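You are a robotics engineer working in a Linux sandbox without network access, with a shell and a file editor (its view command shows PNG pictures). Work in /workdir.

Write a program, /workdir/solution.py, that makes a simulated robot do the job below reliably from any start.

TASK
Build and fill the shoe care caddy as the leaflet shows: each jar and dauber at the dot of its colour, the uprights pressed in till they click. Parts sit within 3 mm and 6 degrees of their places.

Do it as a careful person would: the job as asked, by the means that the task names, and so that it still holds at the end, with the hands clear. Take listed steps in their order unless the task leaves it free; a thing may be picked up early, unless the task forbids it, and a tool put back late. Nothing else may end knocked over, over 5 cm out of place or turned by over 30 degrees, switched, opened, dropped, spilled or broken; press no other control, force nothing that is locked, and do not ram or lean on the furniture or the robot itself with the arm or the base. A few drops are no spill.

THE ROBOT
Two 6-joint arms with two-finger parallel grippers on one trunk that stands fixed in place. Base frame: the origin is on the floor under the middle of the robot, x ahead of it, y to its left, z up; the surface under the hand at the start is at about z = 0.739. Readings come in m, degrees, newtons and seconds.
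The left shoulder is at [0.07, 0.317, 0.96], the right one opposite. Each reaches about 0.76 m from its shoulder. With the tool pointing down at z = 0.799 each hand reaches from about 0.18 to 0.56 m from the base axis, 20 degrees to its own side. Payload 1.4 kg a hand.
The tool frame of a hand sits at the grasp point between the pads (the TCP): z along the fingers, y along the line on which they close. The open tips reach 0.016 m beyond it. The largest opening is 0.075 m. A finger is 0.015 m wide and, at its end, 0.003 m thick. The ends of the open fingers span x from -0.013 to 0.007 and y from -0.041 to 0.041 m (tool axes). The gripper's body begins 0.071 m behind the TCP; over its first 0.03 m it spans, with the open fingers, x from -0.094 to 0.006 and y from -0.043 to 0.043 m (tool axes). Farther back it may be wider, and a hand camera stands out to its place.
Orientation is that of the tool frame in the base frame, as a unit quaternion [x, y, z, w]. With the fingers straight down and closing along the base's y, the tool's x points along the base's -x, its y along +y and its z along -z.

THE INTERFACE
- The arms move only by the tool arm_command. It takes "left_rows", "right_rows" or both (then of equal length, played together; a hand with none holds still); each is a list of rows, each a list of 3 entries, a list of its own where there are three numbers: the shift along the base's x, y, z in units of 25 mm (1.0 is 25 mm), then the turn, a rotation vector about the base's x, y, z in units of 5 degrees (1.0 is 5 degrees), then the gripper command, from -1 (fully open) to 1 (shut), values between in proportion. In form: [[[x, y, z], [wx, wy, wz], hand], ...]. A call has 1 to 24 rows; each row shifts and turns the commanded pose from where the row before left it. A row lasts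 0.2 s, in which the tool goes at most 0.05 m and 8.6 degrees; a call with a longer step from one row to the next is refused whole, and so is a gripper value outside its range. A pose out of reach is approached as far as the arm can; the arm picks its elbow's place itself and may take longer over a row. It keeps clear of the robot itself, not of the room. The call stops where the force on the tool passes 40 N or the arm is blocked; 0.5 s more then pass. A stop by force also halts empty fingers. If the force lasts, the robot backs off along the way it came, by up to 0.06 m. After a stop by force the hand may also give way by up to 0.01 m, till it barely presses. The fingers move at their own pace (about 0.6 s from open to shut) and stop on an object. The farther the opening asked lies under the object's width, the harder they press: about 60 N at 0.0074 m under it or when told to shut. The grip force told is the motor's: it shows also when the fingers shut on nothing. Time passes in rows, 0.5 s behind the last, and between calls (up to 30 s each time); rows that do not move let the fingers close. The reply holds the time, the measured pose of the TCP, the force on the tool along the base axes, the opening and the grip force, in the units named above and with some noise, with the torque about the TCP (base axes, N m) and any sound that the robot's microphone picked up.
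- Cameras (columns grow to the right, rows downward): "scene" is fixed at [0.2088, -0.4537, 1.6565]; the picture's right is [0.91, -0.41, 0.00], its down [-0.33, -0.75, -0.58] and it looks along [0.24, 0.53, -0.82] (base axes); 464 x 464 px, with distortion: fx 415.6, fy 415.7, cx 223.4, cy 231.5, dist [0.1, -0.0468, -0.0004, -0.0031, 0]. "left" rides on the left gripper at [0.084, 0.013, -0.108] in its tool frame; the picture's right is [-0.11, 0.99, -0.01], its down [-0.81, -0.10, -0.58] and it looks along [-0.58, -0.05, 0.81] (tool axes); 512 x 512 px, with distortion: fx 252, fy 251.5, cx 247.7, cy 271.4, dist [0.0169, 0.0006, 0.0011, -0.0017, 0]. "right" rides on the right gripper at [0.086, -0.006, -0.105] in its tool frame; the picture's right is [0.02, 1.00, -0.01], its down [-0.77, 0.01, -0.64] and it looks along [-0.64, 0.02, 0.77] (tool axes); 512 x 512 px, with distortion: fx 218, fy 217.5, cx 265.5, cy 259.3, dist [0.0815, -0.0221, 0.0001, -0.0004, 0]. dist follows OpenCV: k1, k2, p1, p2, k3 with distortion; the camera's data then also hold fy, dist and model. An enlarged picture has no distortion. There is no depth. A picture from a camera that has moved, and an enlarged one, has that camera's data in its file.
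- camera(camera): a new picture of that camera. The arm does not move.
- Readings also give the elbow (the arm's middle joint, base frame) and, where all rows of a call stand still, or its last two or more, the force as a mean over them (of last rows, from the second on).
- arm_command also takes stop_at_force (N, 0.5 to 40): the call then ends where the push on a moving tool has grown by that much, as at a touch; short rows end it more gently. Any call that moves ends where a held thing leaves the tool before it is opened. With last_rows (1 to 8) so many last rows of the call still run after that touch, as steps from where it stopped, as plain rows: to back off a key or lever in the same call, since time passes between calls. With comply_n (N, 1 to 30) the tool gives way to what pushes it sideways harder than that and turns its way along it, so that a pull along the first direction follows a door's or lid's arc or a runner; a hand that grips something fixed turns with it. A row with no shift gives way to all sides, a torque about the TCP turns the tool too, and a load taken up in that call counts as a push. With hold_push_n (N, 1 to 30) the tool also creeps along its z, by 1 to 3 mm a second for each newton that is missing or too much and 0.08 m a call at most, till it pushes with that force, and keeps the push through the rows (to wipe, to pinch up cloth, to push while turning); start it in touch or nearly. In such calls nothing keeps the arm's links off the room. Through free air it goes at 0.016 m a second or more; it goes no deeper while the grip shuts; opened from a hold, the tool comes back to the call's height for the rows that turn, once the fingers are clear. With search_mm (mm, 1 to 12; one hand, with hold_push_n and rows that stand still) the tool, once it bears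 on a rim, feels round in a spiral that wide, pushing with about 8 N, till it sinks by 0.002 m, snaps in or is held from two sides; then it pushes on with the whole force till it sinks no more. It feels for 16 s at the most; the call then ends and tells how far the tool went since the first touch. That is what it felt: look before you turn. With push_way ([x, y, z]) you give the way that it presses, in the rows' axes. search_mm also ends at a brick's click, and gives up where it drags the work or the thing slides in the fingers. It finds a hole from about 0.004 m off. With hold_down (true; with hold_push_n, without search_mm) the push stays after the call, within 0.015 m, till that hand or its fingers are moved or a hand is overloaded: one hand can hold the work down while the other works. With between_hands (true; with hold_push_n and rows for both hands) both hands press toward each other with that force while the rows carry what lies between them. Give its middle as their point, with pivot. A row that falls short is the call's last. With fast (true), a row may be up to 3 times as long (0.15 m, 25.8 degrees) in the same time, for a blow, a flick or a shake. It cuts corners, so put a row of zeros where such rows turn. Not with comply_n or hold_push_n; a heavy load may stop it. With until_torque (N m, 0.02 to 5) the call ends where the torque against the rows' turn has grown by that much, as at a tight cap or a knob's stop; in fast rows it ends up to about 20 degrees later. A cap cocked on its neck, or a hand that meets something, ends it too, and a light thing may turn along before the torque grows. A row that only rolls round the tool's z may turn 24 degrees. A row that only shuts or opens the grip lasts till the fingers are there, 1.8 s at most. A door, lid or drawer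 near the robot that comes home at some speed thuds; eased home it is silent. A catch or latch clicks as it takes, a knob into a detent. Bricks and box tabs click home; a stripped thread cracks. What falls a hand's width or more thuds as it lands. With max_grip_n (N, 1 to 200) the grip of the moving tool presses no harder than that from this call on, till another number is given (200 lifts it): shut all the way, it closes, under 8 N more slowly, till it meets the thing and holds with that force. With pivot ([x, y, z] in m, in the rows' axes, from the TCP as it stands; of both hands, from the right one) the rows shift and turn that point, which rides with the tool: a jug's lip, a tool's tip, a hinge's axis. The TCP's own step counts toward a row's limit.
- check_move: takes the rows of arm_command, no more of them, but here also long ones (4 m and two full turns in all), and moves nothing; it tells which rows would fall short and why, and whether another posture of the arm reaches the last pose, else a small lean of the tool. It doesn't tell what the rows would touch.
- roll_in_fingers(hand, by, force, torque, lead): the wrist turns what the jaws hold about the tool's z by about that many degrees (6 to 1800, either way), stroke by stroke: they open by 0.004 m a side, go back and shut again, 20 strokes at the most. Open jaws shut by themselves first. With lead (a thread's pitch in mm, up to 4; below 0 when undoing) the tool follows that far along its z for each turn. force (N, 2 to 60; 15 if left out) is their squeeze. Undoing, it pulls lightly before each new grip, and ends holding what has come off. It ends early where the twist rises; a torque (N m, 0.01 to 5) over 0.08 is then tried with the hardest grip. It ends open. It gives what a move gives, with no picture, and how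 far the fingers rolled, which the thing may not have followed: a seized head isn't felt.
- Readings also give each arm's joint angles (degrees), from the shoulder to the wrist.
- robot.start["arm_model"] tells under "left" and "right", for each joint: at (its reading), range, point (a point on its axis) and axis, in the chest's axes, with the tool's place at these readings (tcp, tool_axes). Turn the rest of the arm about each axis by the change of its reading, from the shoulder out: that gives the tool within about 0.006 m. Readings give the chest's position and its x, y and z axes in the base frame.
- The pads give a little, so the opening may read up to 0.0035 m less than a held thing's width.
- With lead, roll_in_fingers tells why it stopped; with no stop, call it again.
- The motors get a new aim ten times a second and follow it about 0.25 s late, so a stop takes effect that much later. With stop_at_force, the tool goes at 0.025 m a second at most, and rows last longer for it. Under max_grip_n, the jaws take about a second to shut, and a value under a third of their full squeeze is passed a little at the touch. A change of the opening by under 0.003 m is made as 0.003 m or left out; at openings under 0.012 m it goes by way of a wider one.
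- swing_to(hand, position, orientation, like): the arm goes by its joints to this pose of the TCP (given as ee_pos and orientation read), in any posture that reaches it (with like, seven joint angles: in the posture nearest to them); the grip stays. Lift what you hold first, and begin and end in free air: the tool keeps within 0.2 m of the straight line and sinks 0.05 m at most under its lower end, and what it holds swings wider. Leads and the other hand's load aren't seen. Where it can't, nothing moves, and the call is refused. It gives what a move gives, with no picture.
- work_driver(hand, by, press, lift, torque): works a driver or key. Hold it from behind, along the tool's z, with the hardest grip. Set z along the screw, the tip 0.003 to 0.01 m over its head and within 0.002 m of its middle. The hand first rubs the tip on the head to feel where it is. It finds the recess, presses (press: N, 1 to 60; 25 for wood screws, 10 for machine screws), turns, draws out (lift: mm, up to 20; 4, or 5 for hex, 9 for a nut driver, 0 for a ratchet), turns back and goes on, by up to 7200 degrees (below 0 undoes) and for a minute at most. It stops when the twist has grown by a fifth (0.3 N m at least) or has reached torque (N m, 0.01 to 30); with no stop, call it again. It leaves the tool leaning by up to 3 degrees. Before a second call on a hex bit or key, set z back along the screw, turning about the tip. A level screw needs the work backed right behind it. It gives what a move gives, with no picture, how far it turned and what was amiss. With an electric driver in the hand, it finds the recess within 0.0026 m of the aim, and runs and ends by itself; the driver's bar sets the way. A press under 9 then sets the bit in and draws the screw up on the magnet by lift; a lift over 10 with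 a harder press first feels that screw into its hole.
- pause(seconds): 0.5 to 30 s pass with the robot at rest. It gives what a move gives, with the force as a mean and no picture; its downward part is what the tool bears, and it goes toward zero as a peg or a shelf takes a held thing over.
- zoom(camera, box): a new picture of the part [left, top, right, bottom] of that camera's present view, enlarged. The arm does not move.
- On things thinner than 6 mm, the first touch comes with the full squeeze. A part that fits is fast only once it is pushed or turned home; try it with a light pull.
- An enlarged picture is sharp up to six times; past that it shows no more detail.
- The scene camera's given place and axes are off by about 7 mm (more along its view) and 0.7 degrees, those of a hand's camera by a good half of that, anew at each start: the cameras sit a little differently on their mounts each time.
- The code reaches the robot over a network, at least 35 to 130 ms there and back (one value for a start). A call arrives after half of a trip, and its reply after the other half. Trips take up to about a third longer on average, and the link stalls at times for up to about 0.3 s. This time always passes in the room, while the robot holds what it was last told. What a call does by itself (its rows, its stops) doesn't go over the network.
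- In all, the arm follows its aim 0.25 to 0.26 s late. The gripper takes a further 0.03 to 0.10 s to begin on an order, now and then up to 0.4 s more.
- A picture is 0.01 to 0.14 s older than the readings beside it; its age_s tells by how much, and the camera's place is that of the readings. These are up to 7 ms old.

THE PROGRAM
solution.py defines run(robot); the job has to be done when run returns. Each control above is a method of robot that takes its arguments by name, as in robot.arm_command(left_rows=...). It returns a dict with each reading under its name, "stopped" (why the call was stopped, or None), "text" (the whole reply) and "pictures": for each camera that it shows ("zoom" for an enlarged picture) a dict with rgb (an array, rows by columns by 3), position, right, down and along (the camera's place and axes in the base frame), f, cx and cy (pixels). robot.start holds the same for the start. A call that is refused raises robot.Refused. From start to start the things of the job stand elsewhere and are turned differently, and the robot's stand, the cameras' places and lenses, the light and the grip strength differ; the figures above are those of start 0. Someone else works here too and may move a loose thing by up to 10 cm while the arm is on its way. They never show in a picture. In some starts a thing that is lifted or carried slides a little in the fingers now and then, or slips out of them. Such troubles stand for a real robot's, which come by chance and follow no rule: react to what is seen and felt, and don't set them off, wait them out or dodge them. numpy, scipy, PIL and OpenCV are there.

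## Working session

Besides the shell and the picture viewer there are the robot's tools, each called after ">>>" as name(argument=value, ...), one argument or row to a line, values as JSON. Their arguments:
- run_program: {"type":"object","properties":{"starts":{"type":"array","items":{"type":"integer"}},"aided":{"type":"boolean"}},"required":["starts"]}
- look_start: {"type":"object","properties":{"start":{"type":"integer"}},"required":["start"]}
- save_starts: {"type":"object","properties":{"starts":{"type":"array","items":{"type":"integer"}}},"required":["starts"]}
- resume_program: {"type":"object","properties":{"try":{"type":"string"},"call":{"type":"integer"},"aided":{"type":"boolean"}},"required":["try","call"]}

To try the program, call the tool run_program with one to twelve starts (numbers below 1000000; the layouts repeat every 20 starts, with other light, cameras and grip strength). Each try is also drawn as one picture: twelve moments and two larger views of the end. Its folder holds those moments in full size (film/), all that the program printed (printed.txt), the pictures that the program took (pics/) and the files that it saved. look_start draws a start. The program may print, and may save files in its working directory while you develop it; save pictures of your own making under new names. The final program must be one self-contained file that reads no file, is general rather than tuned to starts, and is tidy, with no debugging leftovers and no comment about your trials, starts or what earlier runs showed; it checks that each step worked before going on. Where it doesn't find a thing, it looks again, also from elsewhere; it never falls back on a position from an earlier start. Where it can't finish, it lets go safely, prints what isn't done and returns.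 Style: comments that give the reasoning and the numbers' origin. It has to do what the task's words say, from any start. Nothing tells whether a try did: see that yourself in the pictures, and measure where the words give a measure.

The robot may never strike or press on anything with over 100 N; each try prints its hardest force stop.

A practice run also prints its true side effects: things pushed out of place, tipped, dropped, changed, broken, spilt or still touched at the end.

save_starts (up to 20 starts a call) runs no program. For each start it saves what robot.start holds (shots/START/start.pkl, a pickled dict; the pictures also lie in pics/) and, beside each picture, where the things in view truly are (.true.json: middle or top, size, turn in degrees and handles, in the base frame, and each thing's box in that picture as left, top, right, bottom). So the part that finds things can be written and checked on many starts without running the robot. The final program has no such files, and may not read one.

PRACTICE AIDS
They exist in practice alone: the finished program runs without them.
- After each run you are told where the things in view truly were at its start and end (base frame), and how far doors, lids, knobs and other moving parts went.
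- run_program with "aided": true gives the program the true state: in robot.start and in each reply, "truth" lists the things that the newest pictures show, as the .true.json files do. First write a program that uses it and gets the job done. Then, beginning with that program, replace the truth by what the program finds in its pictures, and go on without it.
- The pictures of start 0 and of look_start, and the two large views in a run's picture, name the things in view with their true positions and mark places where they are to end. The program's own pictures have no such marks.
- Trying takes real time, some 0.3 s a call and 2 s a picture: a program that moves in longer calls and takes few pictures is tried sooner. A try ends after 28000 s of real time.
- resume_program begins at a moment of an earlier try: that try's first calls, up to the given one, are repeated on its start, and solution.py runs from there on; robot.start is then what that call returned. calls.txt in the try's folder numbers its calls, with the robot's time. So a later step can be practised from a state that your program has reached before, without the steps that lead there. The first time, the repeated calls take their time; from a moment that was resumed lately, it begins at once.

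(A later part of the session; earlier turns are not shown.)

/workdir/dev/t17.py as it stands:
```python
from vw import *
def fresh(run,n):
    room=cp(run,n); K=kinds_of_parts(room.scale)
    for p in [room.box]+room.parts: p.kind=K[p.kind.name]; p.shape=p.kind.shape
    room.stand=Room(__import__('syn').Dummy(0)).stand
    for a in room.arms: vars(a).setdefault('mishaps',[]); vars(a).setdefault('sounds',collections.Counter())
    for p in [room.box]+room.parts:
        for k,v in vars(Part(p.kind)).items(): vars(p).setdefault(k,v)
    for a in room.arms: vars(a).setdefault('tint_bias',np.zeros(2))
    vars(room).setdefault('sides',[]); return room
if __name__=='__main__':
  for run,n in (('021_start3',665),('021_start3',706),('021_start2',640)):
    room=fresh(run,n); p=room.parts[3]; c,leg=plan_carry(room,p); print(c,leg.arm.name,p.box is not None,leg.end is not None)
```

```bash
cd /workdir && cat dev/xbar.py dev/t74.py dev/drv.py; diff -r src_046 src
```

```text
"""experiment: where do the tips bear on the bar, and does it follow?"""
import lib
from lib import *
from vw import tpose
def truth(spy):
    for c in ('scene','right','left'):
        for t in spy.camera(camera=c).get('truth',[]):
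            if t['name']=='handle bar': return np.r_[np.multiply(t['centre'],1000),t['yaw'],t['tilt']]
def tip_seen(room,arm,part,away):
    v=arm.look_at(part.corners,0.02); part.askew=True; e,pose=search_resting(room,part,[v],3); part.askew=False
    t=place(arm.tool,TIP*MM*UP); d=t-place(pose,(0,0,BAR_THICKNESS*room.scale*MM)); n=pose[:3,Y]*np.sign(pose[:3,Y]@away)
    return 'e%.2f out %.1f up %.1f F %s'%(e,d@n*1000,d@pose[:3,Z]*1000,np.round([arm.wrench[0]@away,arm.wrench[0,Z]]))
def experiment(room,spy):
    part=[p for p in room.parts if p.name=='bar'][0]; but=[part]
    for k in range(4):
        holds=holds_at(room,part,part.pose,but); start=part.pose
        away=start[:3,Y]*np.sign(start[X,Y]); end=shift(-0.03*away)@start
        mid=length((tips_on(start,holds)-part.middle)[:,:2])<.02
        T=start@holds['taking']; rolled=np.abs(T[:,Z,Y])>.7
        sel=holds[mid&(rolled if k%2==0 else np.abs(T[:,Z,Y])<.45)]
        if not len(sel): print('none',k); continue
        cost,leg=slide_leg(room,part,sel,start,end,but)
        if np.isinf(cost): print('inf',k); continue
        arm,hold=leg.arm,leg.grip['taking']; a=truth(spy)
        print('TRY',k,spy.n,arm.name,'cost %.1f'%cost,'toolz',(start@hold)[Z,:3].round(2),'joints',(arm.joints_for(start@hold)/DEG).round())
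        try:
            close_in(room,part,leg)
            arm.settle(ABOVE_TOUCH@part.pose@hold,1.5*MM); print('  above',spy.n,tip_seen(room,arm,part,away),'lead',(arm.lead/spread(1,1)).round(1))
            down,along=-8*UP,-3*away
            postures=arm.joints_for(slide_path(part.pose,leg.end)@hold)
            arm.play([arm.pressing(postures[0],s*down) for s in(.3,.6,1,1)]); print('  pressed',spy.n,tip_seen(room,arm,part,away),'bar',truth(spy)-a)
            arm.play([*(arm.pressing(j,down+along) for j in postures),arm.pressing(postures[-1],down)]); b=truth(spy)
            part.pose=shift((b-a)[:3]*(MM,MM,0))@part.pose
            print('  drawn',spy.n,tip_seen(room,arm,part,away),'bar',b-a)
            arm.play([*(arm.pressing(j,down-along) for j in postures[::-1]),*(arm.pressing(postures[0],s*down) for s in(1,1,.5,0))])
            arm.glide(shift(30*MM*UP)@arm.tool); print('  back',truth(spy)-a); part.pose=start
            if not look_closely(room,part,20): break
        except Trouble as t: print('trouble',t); recover(room,1)
"""plan_draw for the bar at the first bar checkpoint of each run"""
from t17 import *
import re,time
def mod(x): return x
for d in sorted(x for a in sys.argv[1:] for x in glob.glob('/workdir/runs/'+a+'*')):
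    try: L=open(d+'/log.txt').read()
    except OSError: continue
    m=re.search(r'CHECKPOINT (\d+) bar.*\nPLAN (\S+)',L)
    if not m or float(m[2])<=4: continue
    room=fresh(d[14:],int(m[1])); part=[p for p in room.parts if p.name=='bar'][0]; t=time.time(); out=[]
    for k in range(4):
        cost,_=plan_carry(room,part); out.append('%.1f'%cost)
        if cost<=4: break
        leg=plan_draw(room,part)
        if not leg: break
        T=leg.start@leg.grip['taking']; D=difference(leg.start,leg.end)
        out.append('>%s x%d el%d y%.1f (%d,%d,%d)>'%(leg.arm.name[0],tips_on(np.eye(4),leg.grip)[0]*1000,np.arcsin(-T[Z,Z])/DEG,T[Z,Y],D[0]*1000,D[1]*1000,D[5]/DEG)); part.pose=leg.end
    print(d[14:],*out,'| old',re.findall(r'CHECKPOINT \d+ bar.*\nPLAN (\S+)',L),'%ds'%(time.time()-t),flush=True)
"""development driver: logging, checkpoints, overlays, score from the truth"""
import lib, pickle, time, traceback, os, re, sys, gzip
from lib import *
sys.path.insert(0,'/workdir/tools'); from mont import mont
np.set_printoptions(precision=2,suppress=True,linewidth=200)
CFG=eval(open('/workdir/dev/cfg.txt').read())
class Spy:
    def __init__(s,robot,n=0): s.robot=robot; s.start=robot.start; s.Refused=robot.Refused; s.n=n; s.last=None
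    def call(s,n,k):
        r=getattr(s.robot,n)(**k); s.n+=1; s.last=r
        if r.get('truth'): TRUTH.append((s.n,r['truth']))
        extra=[l for l in r['text'].split('\n') if 'hear' in l or 'sound' in l]
        if r.get('stopped') or extra: print('!!',s.n,r.get('stopped') or '',*extra)
        return r
    def __getattr__(s,n):
        if n.startswith('__'): raise AttributeError(n)
        return lambda **k: s.call(n,k)
    def __getstate__(s): return dict(n=s.n)
def overlay(sights,name):
    from u import show
    mont(show(sights),name,2)
def wrap(owner,name,after):
    f=getattr(owner,name)
    def g(*a,**k):
        try: return f(*a,**k)
        finally: after(*a)
    setattr(owner,name,g)
def hook():
    def looked(f,*a):
        if not hasattr(f,'seat'): return
        t=twist(inverse(f.seat)@f.arm.tool@f.part.in_hand)/spread(1,1)
        print('  %d'%SPY[0].n,'off %.1f %.1f %.1f rot %.1f %.1f %.1f'%tuple(t),'push %.0f %.0f %.0f'%tuple(f.push()*1000),'m',*['%d'%(100*s.found.mean()) if len(s.found) else '-' for s in LAST[::-1]])
    wrap(lib.Fitting,'look',looked)
    wrap(lib.Watch,'add',lambda w,*a: overlay(LAST,'w%04d.jpg'%SPY[0].n))
    def fitted(s,*a): LAST[:]=s
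    wrap(lib,'fit',fitted)
    wrap(lib,'fit_resting',lambda room,part,views,*a: len(views)<4 and overlay(LAST,'r%04d.jpg'%SPY[0].n))
    wrap(lib.Arm,'play',lambda a,aims: MOVES.append((SPY[0].n,a.name,len(aims),solve_joints(shift(a.shoulder),a.aim),solve_joints(shift(a.shoulder),a.stated_tool),a.joints,SPY[0].last.get(a.name+'_wrist_force'),a.held and a.held.name,a.width)))
SKIP=[];LAST=[];MOVES=[];TRUTH=[];SPY=[]
def save(room,tag):
    n=SPY[0].n; print('CHECKPOINT',n,tag,'cpu %.0f'%time.process_time()); pickle.dump(room,gzip.open('cp%d.pkl'%n,'wb',1))
def resume():
    room=pickle.load(gzip.open('/workdir/runs/%s/cp%d.pkl'%CFG['resume'],'rb')); K=kinds_of_parts(room.scale)
    for a in room.arms: a.robot=SPY[0]
    for p in [room.box]+room.parts:
        p.kind=K[p.kind.name]; p.shape=p.kind.shape
    return room
def induce():
    rng=np.random.default_rng(int(abs(SPY[0].start['pictures']['left']['f'])*1000)); send=lib.Arm.send; up=lib.pick_up; left={}; seen=collections.Counter()
    def pick(room,part,leg):
        seen[part]+=1; left.clear(); up(room,part,leg)
        if seen[part]==1 and rng.random()<CFG['drop']: left[part]=int(rng.integers(*CFG.get('when',(3,40))))
    def snd(a,rows):
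        if a.held in left and a.opening==0:
            k=left[a.held]; left[a.held]-=len(rows)
            if k<len(rows):
                print('DROP',a.held.name,SPY[0].n); left.clear(); z=[[0,0,0],[0,0,0]]; o=max(1-2*(a.width+.02)/.075,-1)
                send(a,(rows[:k]+[r[:2]+[o] for r in rows[k:k+2]]+[z+[o]])[-24:]); send(a,[[[0,0,.8],[0,0,0],o]]); a.aim=a.stated_tool; send(a,[z+[1]]); return 'the held thing left the tool'
        return send(a,rows)
    lib.pick_up=pick; lib.Arm.send=snd; ff=lib.find_part; saved=set()
    def fallen(room,ov,part,rests):
        n=SPY[0].n; new=part.lost_at is not None and part.lost_at.tobytes() not in saved
        if new: saved.add(part.lost_at.tobytes()); pickle.dump((room,ov,part),gzip.open('ff%d.pkl'%n,'wb',1))
        ok=ff(room,ov,part,rests)
        if part.lost_at is not None: print('FALLEN',n,*([int(part.askew),*(part.middle*1000).astype(int)] if ok else ['NO']))
        return ok
    lib.find_part=fallen; rec=lib.recover
    def recover(room,failures):
        if failures>CFG.get('patience',3): 
            p=next(p for p in room.parts if not p.done); print('GIVE UP',p.name); p.done=True; SKIP.append(p); room.catches.holding+=p.name=='upright'
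            if len(SKIP)>CFG.get('skips',1): raise KeyError('patience')
        try: rec(room,failures)
        finally:
            for p in SKIP: p.done=True
    lib.recover=recover
def run(robot):
    hook(); out=sys.stdout; sys.stdout=open('log.txt','w',buffering=1); SPY[:]=[Spy(robot,CFG['resume'][1] if CFG.get('resume') else 0)]
    try:
        step=lib.advance_part
        lib.advance_part=lambda room,part: (save(room,part.name),step(room,part))
        if CFG.get('resume'): room=resume(); lib.Room.__init__=lambda s,r: vars(s).update(vars(room)); lib.get_ready=lib.place_box=lambda room: None
        if CFG.get('drop'): induce()
        ss=lib.is_still_seated; lib.is_still_seated=lambda r,p: p in SKIP or ss(r,p)
        if CFG.get('only'):
            b=lib.build
            def build(room):
                for p in room.parts: p.done=not any(k in p.name for k in CFG['only'])
                SKIP[:]=skip=[p for p in room.parts if p.done]; CFG['skips']=len(skip)+2
                room.catches.holding=sum(p.name=='upright' for p in skip)
                b(room)
                if CFG.get('exp'): __import__(CFG['exp']).experiment(room,SPY[0])
            lib.build=build
        lib.run(SPY[0])
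    except Exception: print('CRASH',repr(sys.exception()),[(f.name,f.lineno) for f in traceback.extract_tb(sys.exception().__traceback__) if f.name!='g'])
    for c in ('scene','left','right'): SPY[0].camera(camera=c)
    sys.stdout=out; pickle.dump(MOVES,open('moves.pkl','wb')); pickle.dump(TRUTH,open('truth.pkl','wb'))
diff -r src_046/25_kit.py src/25_kit.py
116,118c116,119
<     # Shut fingertips that bear on a flat top draw a thing near that the jaws cannot reach round.
<     bear_on = functools.partial(pinch, width=0, yaws=range(0, 180, 30), leans=range(-42, 43, 7),
<                                 rolls=range(-72, 73, 12), depth=TIP)
---
>     # The jaws cannot close on a far bar, so shut fingertips hook over its far edge and draw it near.
>     # On its flat top they would slip: their backs grip wood no better than the table does.
>     hooks = pinch([(x, BAR_WIDTH / 2 + 8, BAR_THICKNESS) for x in (0, -40, 40, -80, 80)], 0,
>                   yaws=range(0, 360, 30), leans=range(-42, 43, 7), rolls=range(-60, 61, 12), depth=TIP)
189c190
<         holds=[bear_on([(0, 0, BAR_THICKNESS)]), bear_on([(80, 0, BAR_THICKNESS)], cost=0.5)],
---
>         holds=[hooks[hooks["taking"][:, Y, Z] >= 0]],
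diff -r src_046/65_plan.py src/65_plan.py
234c234
<     """How far a long part swings round, like a trailer, when fingertips on its top draw it along.
---
>     """How far a long part swings round, like a trailer, when fingertips draw it along.
243a244,256
> def hooks_draw(part, holds, start, end):
>     """Which of these holds, as hooks, bring the part from the start to the end.
> 
>     The fingers slide along the edge unless they pull within about 60 degrees of square to it.
>     """
>     tips = tips_on(start, holds)
>     steps = tips_on(end, holds) - tips
>     inward = -np.sign(tips_on(np.eye(4), holds)[..., Y])
>     square = np.min([inward * (unit(steps) @ pose[:3, Y]) for pose in (start, end)], 0)
>     misses = trailing_turn(part, start, tips, steps) - difference(start, end)[5]
>     return (square > np.cos(45 * DEG)) & (np.abs(misses) < 3 * DEG)
> 
> 
246c259
<     path, tips = slide_path(start, end), tips_on(start, holds)
---
>     path = slide_path(start, end)
248,249c261
<     misses = trailing_turn(part, start, tips, tips_on(end, holds) - tips) - difference(start, end)[5]
<     costs[:, (holds["width"] == 0) & (np.abs(misses) > 3 * DEG)] = np.inf
---
>     costs[:, (holds["width"] == 0) & ~hooks_draw(part, holds, start, end)] = np.inf
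275c287,289
<         return [[*way, end] for end in ends[length(steps) > 0.025] if lane_is_free(space, part, way[-1], end)]
---
>         return [[*way, end] for end, step, hold in zip(ends, length(steps), chosen)
>                 if step > 0.025 and (hold["width"] or hooks_draw(part, hold, way[-1], end))
>                 and lane_is_free(space, part, way[-1], end)]
```

```bash
cd /workdir && cat src/70_handle.py src/80_job.py; sed -n 60,199p src/25_kit.py
```

```text
# ------------------------------------------------------------------------------------------------
# Taking parts, sliding them and putting them down.
# ------------------------------------------------------------------------------------------------
ABOVE_TOUCH = shift(6 * MM * UP)     # the corners of leaning fingertips reach 4 mm below their middle


def close_in(room, part, leg):
    """Brings the open hand to the grip, after a last look at the part from just before it."""
    arm, grip, part.pose = leg.arm, leg.grip["taking"], leg.start
    if arm.other.held is not part:
        room.park(arm.other)
    arm.opening = opening_for(leg.grip, part.box)
    room.travel(arm, arm.joints_for(part.pose @ grip @ BACKED_OFF))
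    arm.settle(part.pose @ grip @ BACKED_OFF, 3 * MM)
    # Stretched out low, far from the postures of its calibration, the arm may be 8 mm off.
    edges, pose = search_resting(room, part, [arm.look_at(part.corners, 0.02)], 2)
    print("LAST LOOK", round(edges, 2), (difference(part.pose, pose) / spread(1, 1)).round(1))
    moved = length((pose - part.pose)[:3, 3])
    if edges > 0.6:
        part.pose = pose
    if edges <= 0.6 or moved > 15 * MM:
        raise Trouble(f"the {part.name} is not where it was")
    arm.settle(pose @ grip @ BACKED_OFF, 4 * MM)
    arm.glide(pose @ grip @ shift(-18 * MM * UP))
    if leg.grip["width"]:
        arm.settle(pose @ grip @ shift(-10 * MM * UP), 2 * MM)


def grasp(arm, part, grip):
    free_lead = arm.lead
    arm.settle(part.pose @ grip["taking"])
    # Fingertips that bear on the table jam as they close. In free air the force reads under 7 N here.
    if arm.wrench[0, Z] > 8:
        arm.play([shift(1.5 * MM * UP) @ advance(arm.stated_tool, free_lead)])
    arm.set_jaws(0)
    print("GRASP", round(arm.width * 1000, 1), round(grip["width"] * 1000, 1))
    # The pads give, so the opening reads up to 3.5 mm short.
    if not max(0.75 * grip["width"] - 2 * MM, 1.5 * MM) < arm.width < grip["width"] + 4 * MM:
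        raise arm.mishap(f"the jaws closed to {arm.width / MM:.0f} mm, which is not the {part.name}")
    arm.held, part.in_hand, part.askew = part, inverse(grip["holding"]), False


def let_go(arm, opening=0.0):
    arm.held = None
    # To an opening under 12 mm the gripper goes by way of a wider one.
    arm.set_jaws(max(arm.width + 2 * LEAVING_GAP + 2 * MM, opening, 13 * MM))
    arm.glide(arm.tool @ BACKED_OFF)


def pick_up(room, part, leg):
    close_in(room, part, leg)
    grasp(leg.arm, part, leg.grip)
    part.racked = False
    part.tie_to(None)
    start, lift = leg.arm.tool, way_out(room, part, part.pose)
    # In short stages, each aimed anew, so that the part does not cant in its rack and lift it.
    for share in (0.15, 0.3, 0.55, 1):
        leg.arm.glide(shift(share * lift) @ start, 5 * MM)


def hand_over(room, part, give, take):
    pick_up(room, part, give)
    tool = give.end @ inverse(part.in_hand)
    room.travel(give.arm, give.arm.joints_for(tool))
    give.arm.settle(tool, 2 * MM)
    part.askew = True
    close_in(room, part, take._replace(start=take.end))
    grasp(take.arm, part, take.grip)
    let_go(give.arm)


def put_down(room, part, leg):
    arm = leg.arm
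    room.park(arm.other)
    room.travel(arm, arm.joints_for(shift(LIFT) @ leg.end @ inverse(part.in_hand)))
    arm.settle(shift(8 * MM * UP) @ leg.end @ inverse(part.in_hand), 1.5 * MM)
    # The part may have slid in the fingers, so it is lowered till the arm stops following.
    free_lead = arm.lead
    for _ in range(12):
        if (arm.lead - free_lead)[Z] > -6 * MM:
            arm.glide(shift(-4 * MM * UP) @ arm.tool, 2 * MM)
    arm.play([advance(arm.stated_tool, free_lead)])
    part.pose = leg.end
    let_go(arm)


def set_aside(room, arm):
    """Lays what the hand holds on a free spot: so that it rests if the grip allows, else as it hangs."""
    part, grip, choice = arm.held, present_grip(arm), (room.arms.index(arm), 0)
    hanging = arm.tool @ part.in_hand
    as_it_hangs = shift(-apply(hanging, part.shape.corners)[:, Z].min() * UP) @ hanging
    for rests in (part.kind.on_table, [as_it_hangs]):
        spots = [Stop(room, part, grip, pose, LIFT, [part])
                 for rest in rests for pose in free_poses(room, part, rest, 25 * MM)[:60]]
        spot = min(spots, key=lambda spot: spot.costs[choice], default=None)
        if spot and spot.costs[choice] < np.inf:
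            return put_down(room, part, Leg(arm, grip[0], None, spot.pose_for(choice)))
    raise Trouble(f"there is no place to lay the {part.name}")


def back_away(room, arm):
    """Gets a hand clear after a step has failed, and notes if it has lost its part."""
    if arm.held and arm.width < 1.5 * MM:
        arm.held.lose(arm.tool @ arm.held.in_hand)
        arm.held = None
    if room.gaps_with_load(arm, arm.joints).min() < 8 * MM or (arm.opening == 0 and not arm.held):
        if arm.held:
            arm.glide(shift(way_out(room, arm.held, arm.tool @ arm.held.in_hand)) @ arm.tool)
        else:
            let_go(arm)


def slide(room, part, leg):
    arm, hold = leg.arm, leg.grip["taking"]
    close_in(room, part, leg)
    if leg.grip["width"]:
        grasp(arm, part, leg.grip)
        # Rolled jaws tilt what they hold onto its rim, and that lifts the hand.
        raised = shift(max(difference(part.pose @ hold, arm.tool)[Z], 0) * UP + 2 * MM * UP)
        path = slide_path(part.pose, leg.end)
        for pose in [*path[::4], path[-1], path[-1]]:
            arm.glide(raised @ pose @ hold)
        arm.glide(shift(-2 * MM * UP) @ arm.tool)
        let_go(arm, leg.grip["opening"])
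    else:
        arm.settle(ABOVE_TOUCH @ part.pose @ hold, 1.5 * MM)
        # 8 N is well over the joints' friction; about half of that is then needed to draw.
        down, along = -8 * UP, 3 * unit(difference(part.pose, leg.end)[:3])
        postures = arm.joints_for(slide_path(part.pose, leg.end) @ hold)
        arm.play([*(arm.pressing(postures[0], share * down) for share in (0.3, 0.6, 1, 1)),
                  *(arm.pressing(joints, down + along) for joints in postures),
                  *(arm.pressing(postures[-1], share * down) for share in (1, 1, 0.5, 0))])
        arm.glide(shift(30 * MM * UP) @ arm.tool)
    part.pose = leg.end
# ------------------------------------------------------------------------------------------------
# The job.
# ------------------------------------------------------------------------------------------------
def dot_colours(room, views, dots):
    """The creams' names for three dots: red, brown and black are ever less red, in any light."""
    redness = []
    for dot in dots:
        points = apply(room.box.pose, circle(dot, 2.0) * room.scale * MM)
        redness.append(np.median([tint(view.colours_at(points))[:, 0]
                                  for view in best_views(views, points + MM * UP, [room.box], 5)]))
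    return [CREAMS[rank] for rank in np.argsort(np.argsort(redness)[::-1])]


def list_parts(room, views):
    """The parts in the leaflet's order, each with its place in the box."""
    kinds = kinds_of_parts(room.scale)
    pose, room.box = room.box.pose, Part(kinds["box"])
    room.box.pose = pose
    jars = dot_colours(room, views, [(x, JAR_Y, BOX_FLOOR) for x in DOT_X])
    daubers = dot_colours(room, views, [(x + SMALL_DOT_OFFSET, DAUBER_Y, BOX_HEIGHT) for x in DOT_X])

    def part(name, x, y, z=0.0, colour=None, turn=np.eye(4)):
        return Part(kinds[name], colour, shift(np.array([x, y, BOX_FLOOR + z]) * room.scale * MM) @ turn)

    spine = part("long divider", 0, SPINE_Y)
    ribs = [part("short divider", x, SPINE_Y - SHORT_SLOT_Y) for x in (-SHORT_X, SHORT_X)]
    filling = [part("brush", 0, BRUSH_Y),
               *[part("jar", x, JAR_Y, colour=colour) for x, colour in zip(DOT_X, jars)],
               *[part("dauber", x, DAUBER_Y, colour=colour) for x, colour in zip(DOT_X, daubers)]]
    uprights = [part("upright", x, SPINE_Y) for x in (-MORTISE_X, MORTISE_X)]
    bar = part("bar", 0, SPINE_Y, SHOULDER)
    pegs = [part("peg", x, SPINE_Y + PEG_TIP_Y, PEG_HOLE, turn=ON_SIDE) for x in (-MORTISE_X, MORTISE_X)]
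    bar.mates = uprights
    for rib, peg, upright in zip(ribs, pegs, uprights):
        rib.mates, peg.mates = [spine], [upright]
    return [spine, *ribs, *filling, *uprights, bar, *pegs]


def get_ready(room):
    """Calibrates the arms and finds the box, the parts and the free table."""
    for arm in room.arms:
        # Shut jaws hide the least. Straight up is the one way known to be free.
        arm.opening = 4 * MM
        arm.play([shift(UP * max(0, room.table + 0.26 - arm.aim[Z, 3])) @ arm.aim])
    room.park_both()
    views = calibrate(room)
    learn_table_colour(room, views)
    room.parts = list_parts(room, views)
    find_walls(room, Overview(room, views))
    look_everywhere(room, views, 4)


def place_box(room):
    for leg in plan_box_move(room):
        slide(room, room.box, leg._replace(start=room.box.pose))
        if not look_closely(room, room.box, 6):
            raise Trouble("the box is not where it was left")


def advance_part(room, part):
    """Takes a part one leg further on its way into the box."""
    if part.pose is None:
        raise Trouble(f"the {part.name} is not to be seen")
    holder = next((arm for arm in room.arms if arm.held is part), None)
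    cost, leg = plan_carry(room, part, holder)
    print("PLAN", round(cost, 1), leg.arm.name, leg.end is not None)
    lies_loose = not (holder or part.kind.rack or part.box or part.askew)
    if cost > 4 and lies_loose and (draw := plan_draw(room, part)):
        slide(room, part, draw)
        stray = 20
    elif cost > 8 and not (holder or part.racked) and (legs := plan_handover(room, part, cost)):
        hand_over(room, part, *legs)
        return
    else:
        if np.isinf(cost):
            if holder or not len(part.kind.holds) or not (clearing := plan_clearing(room, part)):
                raise Trouble(f"there is no way to bring the {part.name} to its place")
            part, leg = clearing
        if not holder:
            pick_up(room, part, leg)
        if leg.end is None:
            carry_to_seat(room, leg.arm)
            seat_part(room, leg.arm)
            return
        put_down(room, part, leg)
        stray = 5
    if not look_closely(room, part, stray):
        raise Trouble(f"the {part.name} is not where it was left")


def recover(room, failures):
    """Frees the hands and looks at everything anew; the more often it has failed, the closer."""
    for arm in sorted(room.arms, key=lambda arm: bool(arm.held)):
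        # If the way straight back is barred, the way to the parking place still gets the hand clear.
        with contextlib.suppress(Trouble):
            back_away(room, arm)
    for arm in room.arms:
        # A grip that keeps failing is given up, so that the part is taken anew.
        if arm.held and failures % 3 == 0:
            set_aside(room, arm)
    look_everywhere(room, [], min(3 + failures, 6))
    # The wide views are good to a few millimetres, enough to tell a part that was knocked aside.
    for part in room.parts:
        part.done = part.done and is_in_place(room, part, 2.5)


def secure_uprights(room, uprights):
    """Bar and pegs may lever an upright out of its catch, and the sound does not tell which.

    The one nearest to where a hand last worked comes first.
    """
    hands = np.array([arm.tool[:3, 3] for arm in room.arms])
    for upright in sorted(uprights, key=lambda upright: upright.distance(hands).min()):
        if room.catches.holding < len(uprights):
            if not any(press_home(room, upright, len(uprights)) for _ in range(3)):
                print("An upright was pressed home three times, but it may have left its catch again.")
    # A snap right behind a pop goes unheard. Both are pressed home now, so none is owing any more.
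    room.catches.holding = len(uprights)


def build(room):
    """Takes the leaflet's steps in their order. Gives up when one of them has failed eight times."""
    failures, legs = collections.Counter(), collections.Counter()
    troubled = box_placed = False
    # Nothing but friction keeps the jars and the brush in place, so they are measured again at the end.
    unchecked = [part for part in room.parts if not part.kind.guided]
    while True:
        part = next((part for part in room.parts if not part.done), None)
        uprights = [each for each in room.parts if each.kind.name == "upright" and each.done]
        try:
            if troubled:
                recover(room, failures[part])
                troubled = False
            elif not box_placed:
                # The job can be done where the box stands, so two tries at moving it are enough.
                box_placed = failures[part] > 0
                place_box(room)
                box_placed = True
            elif room.catches.holding != len(uprights) and len(room.free_arms()) == 2:
                secure_uprights(room, uprights)
            elif part:
                legs[part] += 1
                advance_part(room, part)
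            elif unchecked:
                unchecked[-1].done = is_still_seated(room, unchecked[-1])
                unchecked.pop()
            else:
                return
        except FAILURES as trouble:
            print(f"Trouble: {trouble}.")
            failures[part] += 1
            troubled = True
        if failures[part] == 8 or legs[part] == 20:
            return


def run(robot):
    room = Room(robot)
    for _ in range(3):
        try:
            get_ready(room)
            build(room)
            break
        except FAILURES as trouble:
            print(f"Trouble: {trouble}.")
    for step, arm in itertools.product((back_away, set_aside, back_away, set_aside, Room.park), room.arms):
        with contextlib.suppress(*FAILURES):
            if arm.held or step is not set_aside:
                step(room, arm)
    missing = [part.name for part in room.parts if not part.done] if room.parts else ["all parts"]
    if room.catches.holding < 2:
        missing.append("the uprights' click")
    print(f"Not done: {', '.join(missing)}." if missing else "The caddy is built and filled.")
GRIP = np.dtype([("taking", float, (4, 4)), ("holding", float, (4, 4)), ("width", float),
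                 ("opening", float), ("cost", float)])
WIDEST = 0.075
PAD, TIP = 8.0, 16.0                # the middle of the pads' ends and the tips, beyond the TCP


def pinches(points, width, yaws=(0,), leans=np.linspace(-60, 60, 17), rolls=(0,), depth=PAD, past=0.0,
            gap=7.0, cost=0.0, scale=1.0, axes=np.eye(4)):
    """Tool poses in a part's frame that close on these points, along y of the axes at a yaw of 0.

    The tool leans about the closing line and rolls across it. The first point is the best one. A round
    thing squirts out of the tips of leaning fingers, so these reach past its middle, by so many mm when
    they lie level. Each open jaw leaves the gap, and more if it is rolled.
    """
    index, *angles = grid(range(len(points)), yaws, rolls, leans).T
    yaw, roll, lean = np.array(angles) * DEG
    grips = np.zeros(len(index), GRIP)
    for stage, angle in (("taking", roll), ("holding", 0)):
        grips[stage] = (shift(np.array(points)[index.astype(int)] * scale * MM) @ axes @ spin(Z, yaw)
                        @ shift(np.outer(np.sin(lean), (-past * MM, 0, 0)))
                        @ spin(X, angle) @ spin(Y, np.pi + lean) @ shift(-depth * MM * UP))
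    grips["width"] = width * scale * MM
    grips["opening"] = (width > 0) * np.minimum((width * scale + 2 * gap + 20 * np.abs(roll)) * MM, WIDEST)
    grips["cost"] = (cost + length(np.subtract(points, points[0]))[index.astype(int)] / 40
                     + (width > 0) * (roll / (24 * DEG)) ** 2)
    return grips


class Kind:
    """What parts of one kind share. Lengths are given in mm at the nominal scale.

    turns: how many turns about z leave it as it was; laid_out: its pose over the table at first;
    fallen: the other ways in which it can lie; rack: the height of its rack; grips: to carry it;
    holds: to slide it on the table or to press it down; rescues: to lift it however it has fallen;
    entry: how far it goes into its seat; play: how far off the middle it may be and still go in;
    flips: the half turns after which it looks different.
    """

    def __init__(self, name, scale, shape, turns, grips, entry=BOX_HEIGHT - BOX_FLOOR, play=2.0,
                 laid_out=np.eye(4), fallen=(), rack=0.0, holds=(), rescues=(), flips=FLIPS):
        self.name, self.shape, self.flips = name, shape, flips
        self.turns = spin(Z, np.arange(turns) * 2 * np.pi / turns)
        self.grips, self.holds, self.rescues = (np.concatenate([np.zeros(0, GRIP), *each])
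                                                for each in (grips, holds, rescues))
        self.entry, self.play, self.rack = np.array([entry, play, rack]) * scale * MM
        self.guided = play < 2
        self.rests = [shift((scale - 1) * laid_out[:3, 3]) @ laid_out]
        self.rests += [shift(-apply(turn, shape.corners)[:, Z].min() * UP) @ turn for turn in fallen]
        self.on_table = self.rests[1:] if rack else self.rests
        # Small balls along its edges stand for it while it is moved.
        index = np.unique(np.rint(shape.points / (10 * MM)), axis=0, return_index=True)[1]
        self.balls = np.c_[shape.points[index], np.full(len(index), 2 * MM)]


def kinds_of_parts(scale):
    pinch = functools.partial(pinches, scale=scale)
    # The jaws cannot close on a far bar, so shut fingertips hook over its far edge and draw it near.
    # On its flat top they would slip: their backs grip wood no better than the table does.
    hooks = pinch([(x, BAR_WIDTH / 2 + 8, BAR_THICKNESS) for x in (0, -40, 40, -80, 80)], 0,
                  yaws=range(0, 360, 30), leans=range(-42, 43, 7), rolls=range(-60, 61, 12), depth=TIP)
    level, racked = np.eye(4), shift(RACK_FLOOR * MM * UP)
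    on_head = spin(X, 87 * DEG)         # a stick with a head lies on both, a little off level
    kinds = {}

    def all_round(axis, width, *points, **more):
        """Pinches that close along this axis, from every side, with wide jaws and with narrow ones."""
        return np.concatenate([pinch(grid(*points), width, (0, 180), range(0, 360, 15),
                                     gap=gap, cost=(7 - gap) / 2,
                                     axes=(spin(Z, 90 * DEG), level, ON_SIDE)[axis], **more)
                               for gap in (7, 3)])

    def add(name, pieces, **facts):
        kinds[name] = Kind(name, scale, Shape(scale, *pieces), **facts)

    kinds["box"] = Kind("box", scale, box_shape(scale), turns=1, grips=[], holds=[
        pinch([(x, DAUBER_Y, 22) for x in (-20, 30)], 25.8, (0, 180)),
        pinch([(x, -75.9, 22) for x in (0, -60, 60)], 10, (0, 180)),
        pinch([(x, y, 22) for x in (-118.7, 118.7) for y in (28, -44)], 40, (90, 270))])
    add("long divider",
        [blocks([plank(204.9, DIVIDER_THICKNESS, 0, DIVIDER_HEIGHT)],
                [plank(6.2, DIVIDER_THICKNESS, 13.5, DIVIDER_HEIGHT, x=x) for x in (-SHORT_X, SHORT_X)])],
        turns=2, play=0.8, laid_out=racked, rack=15, fallen=[level, ON_SIDE],
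        grips=[pinch([(x, 0, 21) for x in (0, -55, 55)], DIVIDER_THICKNESS)],
        rescues=[all_round(Y, DIVIDER_THICKNESS, (0, -55, 55, -92, 92), [0], (7, 21)),
                 all_round(Z, DIVIDER_HEIGHT, (0, -55, 55, -90, 90), [0], [14], depth=14.5)])
    add("short divider",
        [blocks([plank(DIVIDER_THICKNESS, 75.6, 0, DIVIDER_HEIGHT)],
                [plank(DIVIDER_THICKNESS, 6.2, 0, 14.5, y=SHORT_SLOT_Y)])],
        turns=1, play=0.75, laid_out=racked, rack=15, fallen=[level, ON_FACE],
        grips=[pinch([(0, y, 21) for y in (0, -18, 18)], DIVIDER_THICKNESS, (90, 270))],
        rescues=[all_round(X, DIVIDER_THICKNESS, [0], (-31, 31), (7, 21)),
                 all_round(Z, DIVIDER_HEIGHT, [0], (-29, -20, 20, 30), [14], depth=14.5)])
    add("brush",
        [blocks([plank(171, 38, 0, 24)]).painted("black"), brush_back().painted("dark wood")],
        turns=2, fallen=[spin(X, 82 * DEG), UPSIDE_DOWN],
        grips=[pinch([(x, 0, 39.5) for x in (0, -20, 20)], 45.8)],
        holds=[pinch([(x, 0, 34) for x in (40, 70)], 45.8, (0, 180), range(-70, 71, 7), range(-24, 25, 12),
                     depth=11)],
        rescues=[all_round(Y, 45.8, (-40, 40), [0], [35]), all_round(Y, 38, (-40, 40), [0], [9]),
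                 all_round(Z, 45.3, (-40, 40), (-12, 12), [22.6])])
    add("jar",
        [turned((23.3, 0), (24.7, 1.5), (24.7, 5.1)).painted("cream"),
         turned((24.7, 5.1), (24.7, 23.5)).painted(None),
         turned((24.7, 23.5), (24.7, 43.7), (23.8, 45)).painted("cream")],
        turns=24, fallen=[ON_SIDE, UPSIDE_DOWN],
        grips=[pinch([(0, 0, 38)], 50, past=4), pinch([(0, 0, 38)], 50, past=2, gap=3.5, cost=1.5)],
        holds=[pinch([(0, 0, z) for z in (32, 37)], 50, leans=[*range(-74, -46, 3), *range(-40, 50, 10)],
                     rolls=range(-48, 49, 12), past=past, gap=gap, cost=(4 - past) ** 2 / 7 + (7 - gap) / 2)
               for past in (4, 0, -3) for gap in (7, 3)],
        rescues=[all_round(Y, 50, [0], [0], (7, 20), past=3), all_round(Z, 45, (0, 15), [0], [22.5])])
    add("dauber",
        [turned((4.2, 0), (5, 1.2), (5, 60.8)),
         turned((6, 60.8), (12.5, 66.4), (12.5, 80.6)).painted("cream"),
         turned((10.6, 80.6), (10.3, 97.8)).painted("cream").fuzzy()],
        turns=24, play=0.8, laid_out=racked, rack=26, fallen=[on_head],
        grips=[pinch([(0, 0, 72)], 25, past=3)], rescues=[all_round(Y, 10, [0], [0], (30, 10), depth=11)])
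    add("upright",
        [blocks([plank(15.7, 39.7, 0, SHOULDER), plank(15.7, 19.7, SHOULDER, UPRIGHT_HEIGHT)]),
         *[ring((0, y, PEG_HOLE), 4.3, Y) for y in (-9.85, 9.85)]],
        turns=2, play=0.5, laid_out=racked, rack=26, fallen=[level, ON_FACE, ON_SIDE],
        grips=[pinch([(0, 0, 125)], 15.7, [90]), pinch([(0, 0, 130)], 19.7, cost=0.2)],
        holds=[pinch([(0, 0, 143.5)], 15.7, [90])],
        rescues=[all_round(X, 15.7, [0], (-10, 10), (70, 25)),
                 all_round(Y, 39.7, [0], [0], (70, 25), depth=11)])
    add("bar",
        [blocks([plank(285.6, BAR_WIDTH, 0, BAR_THICKNESS)],
                [plank(17.3, 21.2, 0, BAR_THICKNESS, x=x) for x in (-MORTISE_X, MORTISE_X)])],
        turns=2, entry=UPRIGHT_HEIGHT - SHOULDER, play=0.75, fallen=[ON_SIDE], flips=FLIPS[:1],
        grips=[pinch([(x, 0, 11) for x in (0, -25, 25)], BAR_WIDTH),
               pinch([(x, 0, 15.5) for x in (0, -25, 25)], BAR_WIDTH, rolls=(-14, 0, 14), cost=1.7)],
        holds=[hooks[hooks["taking"][:, Y, Z] >= 0]],
        rescues=[all_round(Y, BAR_WIDTH, (-35, 35, -80, 80), [0], [8], depth=11),
                 all_round(Z, BAR_THICKNESS, (-35, 35, -80, 80), (-9, 9), [8])])
    add("peg",
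        [turned((2.6, 0), (4, 4.1), (4, PEG_SHAFT)),
         turned((8, PEG_SHAFT), (8, 55.3), (6.6, 56.7)).painted("blue")],
        turns=24, entry=31.5, play=1.2, laid_out=shift(11.8 * MM * UP) @ ON_SIDE, rack=6,
        fallen=[on_head, UPSIDE_DOWN], grips=[pinch([(0, 0, 50)], 16, leans=range(-126, 127, 7), depth=11)],
        rescues=[all_round(Y, 8, [0], [0], [9], depth=13)])
    return kinds
```

```bash
cd /workdir; cat tools/L; ls runs | tail -30
```

```text
#!/usr/bin/env python3
"""L run : outline of the logs of runs with this prefix;  L run a b : all lines of calls a..b"""
import sys,glob,re,os
for d in sorted(glob.glob('/workdir/runs/'+sys.argv[1]+'*')):
    L=open(d+'/log.txt').read().splitlines(); n=0; out=[]
    if len(sys.argv)>2:
        for l in L:
            m=re.match(r'(?:  |CHECKPOINT |!! )(\d+)',l); n=int(m[1]) if m else n
            if int(sys.argv[2])<=n<=int(sys.argv[3]): print(re.sub(' +',' ',l))
        continue
    for l in L:
        w=l.split(); l=re.sub(' +',' ',l)
        if l.startswith(' ') or w[0] in('GRASP','BOX') or w[0]=='SLOT' and float(w[2].strip(']'))>float(w[1][1:])+.02 or l.endswith('heard: snap, snap') or l.endswith('heard: snap'): continue
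        if w[0]=='CLOSE':
            e=float(re.search(r' ([\d.]+) \[',l)[1]); out.append('.' if e>.78 else '(%s%d)'%(''.join(x[:2] for x in l[6:].split(' 0')[0].split()),e*100))
        elif w[0]=='CHECKPOINT': out.append('|%s%s'%(w[1],w[-3][:2]))
        elif w[0]=='PLAN': out.append(w[2][0].upper()+w[1]+('' if w[3]=='False' else 'via'))
        elif w[0]=='LAST':
            if float(w[2])<.8: out.append('(%s)'%l)
        elif w[0]=='SEATED':
            v=[float(x) for x in re.search(r'\[(.*)\]',l)[1].split()]
            if float(w[1])<.7 or max(map(abs,v[:3]))>1.4: out.append('(%s)'%l)
        else: out.append('{%s}'%l.replace('Trouble: the ','').replace('stopped in ','')[:260 if 'CRASH' in l else 64])
    text=' '.join(out).replace('. ','.').replace('Trouble: there is no way to bring the','noway')
    text=re.sub(r'\{\w+ arm was stopped: the held thing left the tool.?\}','{lost}',text)
    if not os.environ.get('ALL'): text=re.sub(r'\|\d+\w\w [LR][0-3]\.\d (?=\|)','',text)
    print(d[14:],text[:int(os.environ.get('N',800))])
    if os.path.exists(d+'/truth.pkl'): sys.stdout.flush(); os.system('python /workdir/tools/score.py %s | cut -d" " -f2-'%d[14:])
044_start86
044_start87
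044_start88
044_start89
044_start90
044_start91
044_start93
044_start94
045_start100
045_start101
045_start102
045_start105
045_start109
045_start95
045_start96
045_start97
045_start98
045_start99
046_start103
046_start104
046_start106
046_start107
046_start108
046_start110
046_start111
046_start112
046_start113
046_start114
047_start111
047_start113
```

```bash
cd /workdir && cat tools/ed.py tools/build.py dev/t17.py; grep -n "BAR_" src/25_kit.py | head -3; ls -d runs/*/cp* | cut -d/ -f2 | sort -u | tr '\n' ' '; nproc; df -h . | tail -1
```

```text
def sub(f,a,b):
    f='/workdir/'+f if '/' in f else __import__('glob').glob(f'/workdir/src/{f}*')[0]
    s=open(f).read(); assert s.count(a)==1,(f,a,s.count(a)); open(f,'w').write(s.replace(a,b))
def cut(f,a,z,b):
    """replace from the start of a up to the start of z (or the end if z is None)"""
    f='/workdir/'+f if '/' in f else __import__('glob').glob(f'/workdir/src/{f}*')[0]
    s=open(f).read(); assert s.count(a)==1,(f,a,s.count(a)); i=s.index(a); j=len(s) if z is None else s.index(z,i); open(f,'w').write(s[:i]+b+s[j:])
"""build.py [dev_script]: joins src/*.py into lib.py (for offline use) and solution.py"""
import glob, sys
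text='\n\n'.join(open(f).read() for f in sorted(glob.glob('/workdir/src/*.py')))
open('/workdir/dev/lib.py','w').write(text)
if len(sys.argv)>1:
    if sys.argv[1]!='-': open('/workdir/solution.py','w').write(f"import sys\nsys.path.insert(0,'/workdir/dev')\nfrom {sys.argv[1]} import run\n")
else: open('/workdir/solution.py','w').write(__import__('re').sub(r'(?m)^ *print\("[A-Z]{3}.*\n','',text))
from vw import *
def fresh(run,n):
    room=cp(run,n); K=kinds_of_parts(room.scale)
    for p in [room.box]+room.parts: p.kind=K[p.kind.name]; p.shape=p.kind.shape
    room.stand=Room(__import__('syn').Dummy(0)).stand
    for a in room.arms: vars(a).setdefault('mishaps',[]); vars(a).setdefault('sounds',collections.Counter())
    for p in [room.box]+room.parts:
        for k,v in vars(Part(p.kind)).items(): vars(p).setdefault(k,v)
    for a in room.arms: vars(a).setdefault('tint_bias',np.zeros(2))
    vars(room).setdefault('sides',[]); return room
if __name__=='__main__':
  for run,n in (('021_start3',665),('021_start3',706),('021_start2',640)):
    room=fresh(run,n); p=room.parts[3]; c,leg=plan_carry(room,p); print(c,leg.arm.name,p.box is not None,leg.end is not None)
36:BAR_WIDTH, BAR_THICKNESS = 35.8, 16.0
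118:    hooks = pinch([(x, BAR_WIDTH / 2 + 8, BAR_THICKNESS) for x in (0, -40, 40, -80, 80)], 0,
185:        [blocks([plank(285.6, BAR_WIDTH, 0, BAR_THICKNESS)],
015_start13 016_start13 017_start13 018_start13 019_start13 020_start0 020_start1 021_start1 021_start2 021_start3 021_start4 024_start4 024_start5 024_start6 024_start7 025_start10 025_start11 025_start12 025_start13 025_start8 025_start9 027_start12 027_start14 027_start3 027_start9 028_start0 028_start15 028_start16 028_start17 028_start18 028_start19 028_start34 030_start19 030_start21 030_start27 030_start32 031_start32 031_start34 032_start21 032_start23 032_start24 032_start27 032_start30 032_start39 033_start40 033_start41 033_start42 033_start43 033_start44 033_start45 033_start46 033_start47 033_start48 033_start49 034_start44 035_start60 035_start61 036_start60 036_start61 040_start62 040_start65 041_start63 041_start64 041_start68 041_start70 041_start71 041_start72 041_start73 041_start74 041_start75 041_start85 042_start66 042_start67 042_start77 042_start78 042_start79 042_start80 042_start82 042_start92 043_start69 043_start76 043_start81 043_start92 044_start83 044_start84 044_start86 044_start87 044_start88 044_start89 044_start90 044_start91 044_start93 044_start94 2
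/dev/vda        252G   21G   61G  26% /
```

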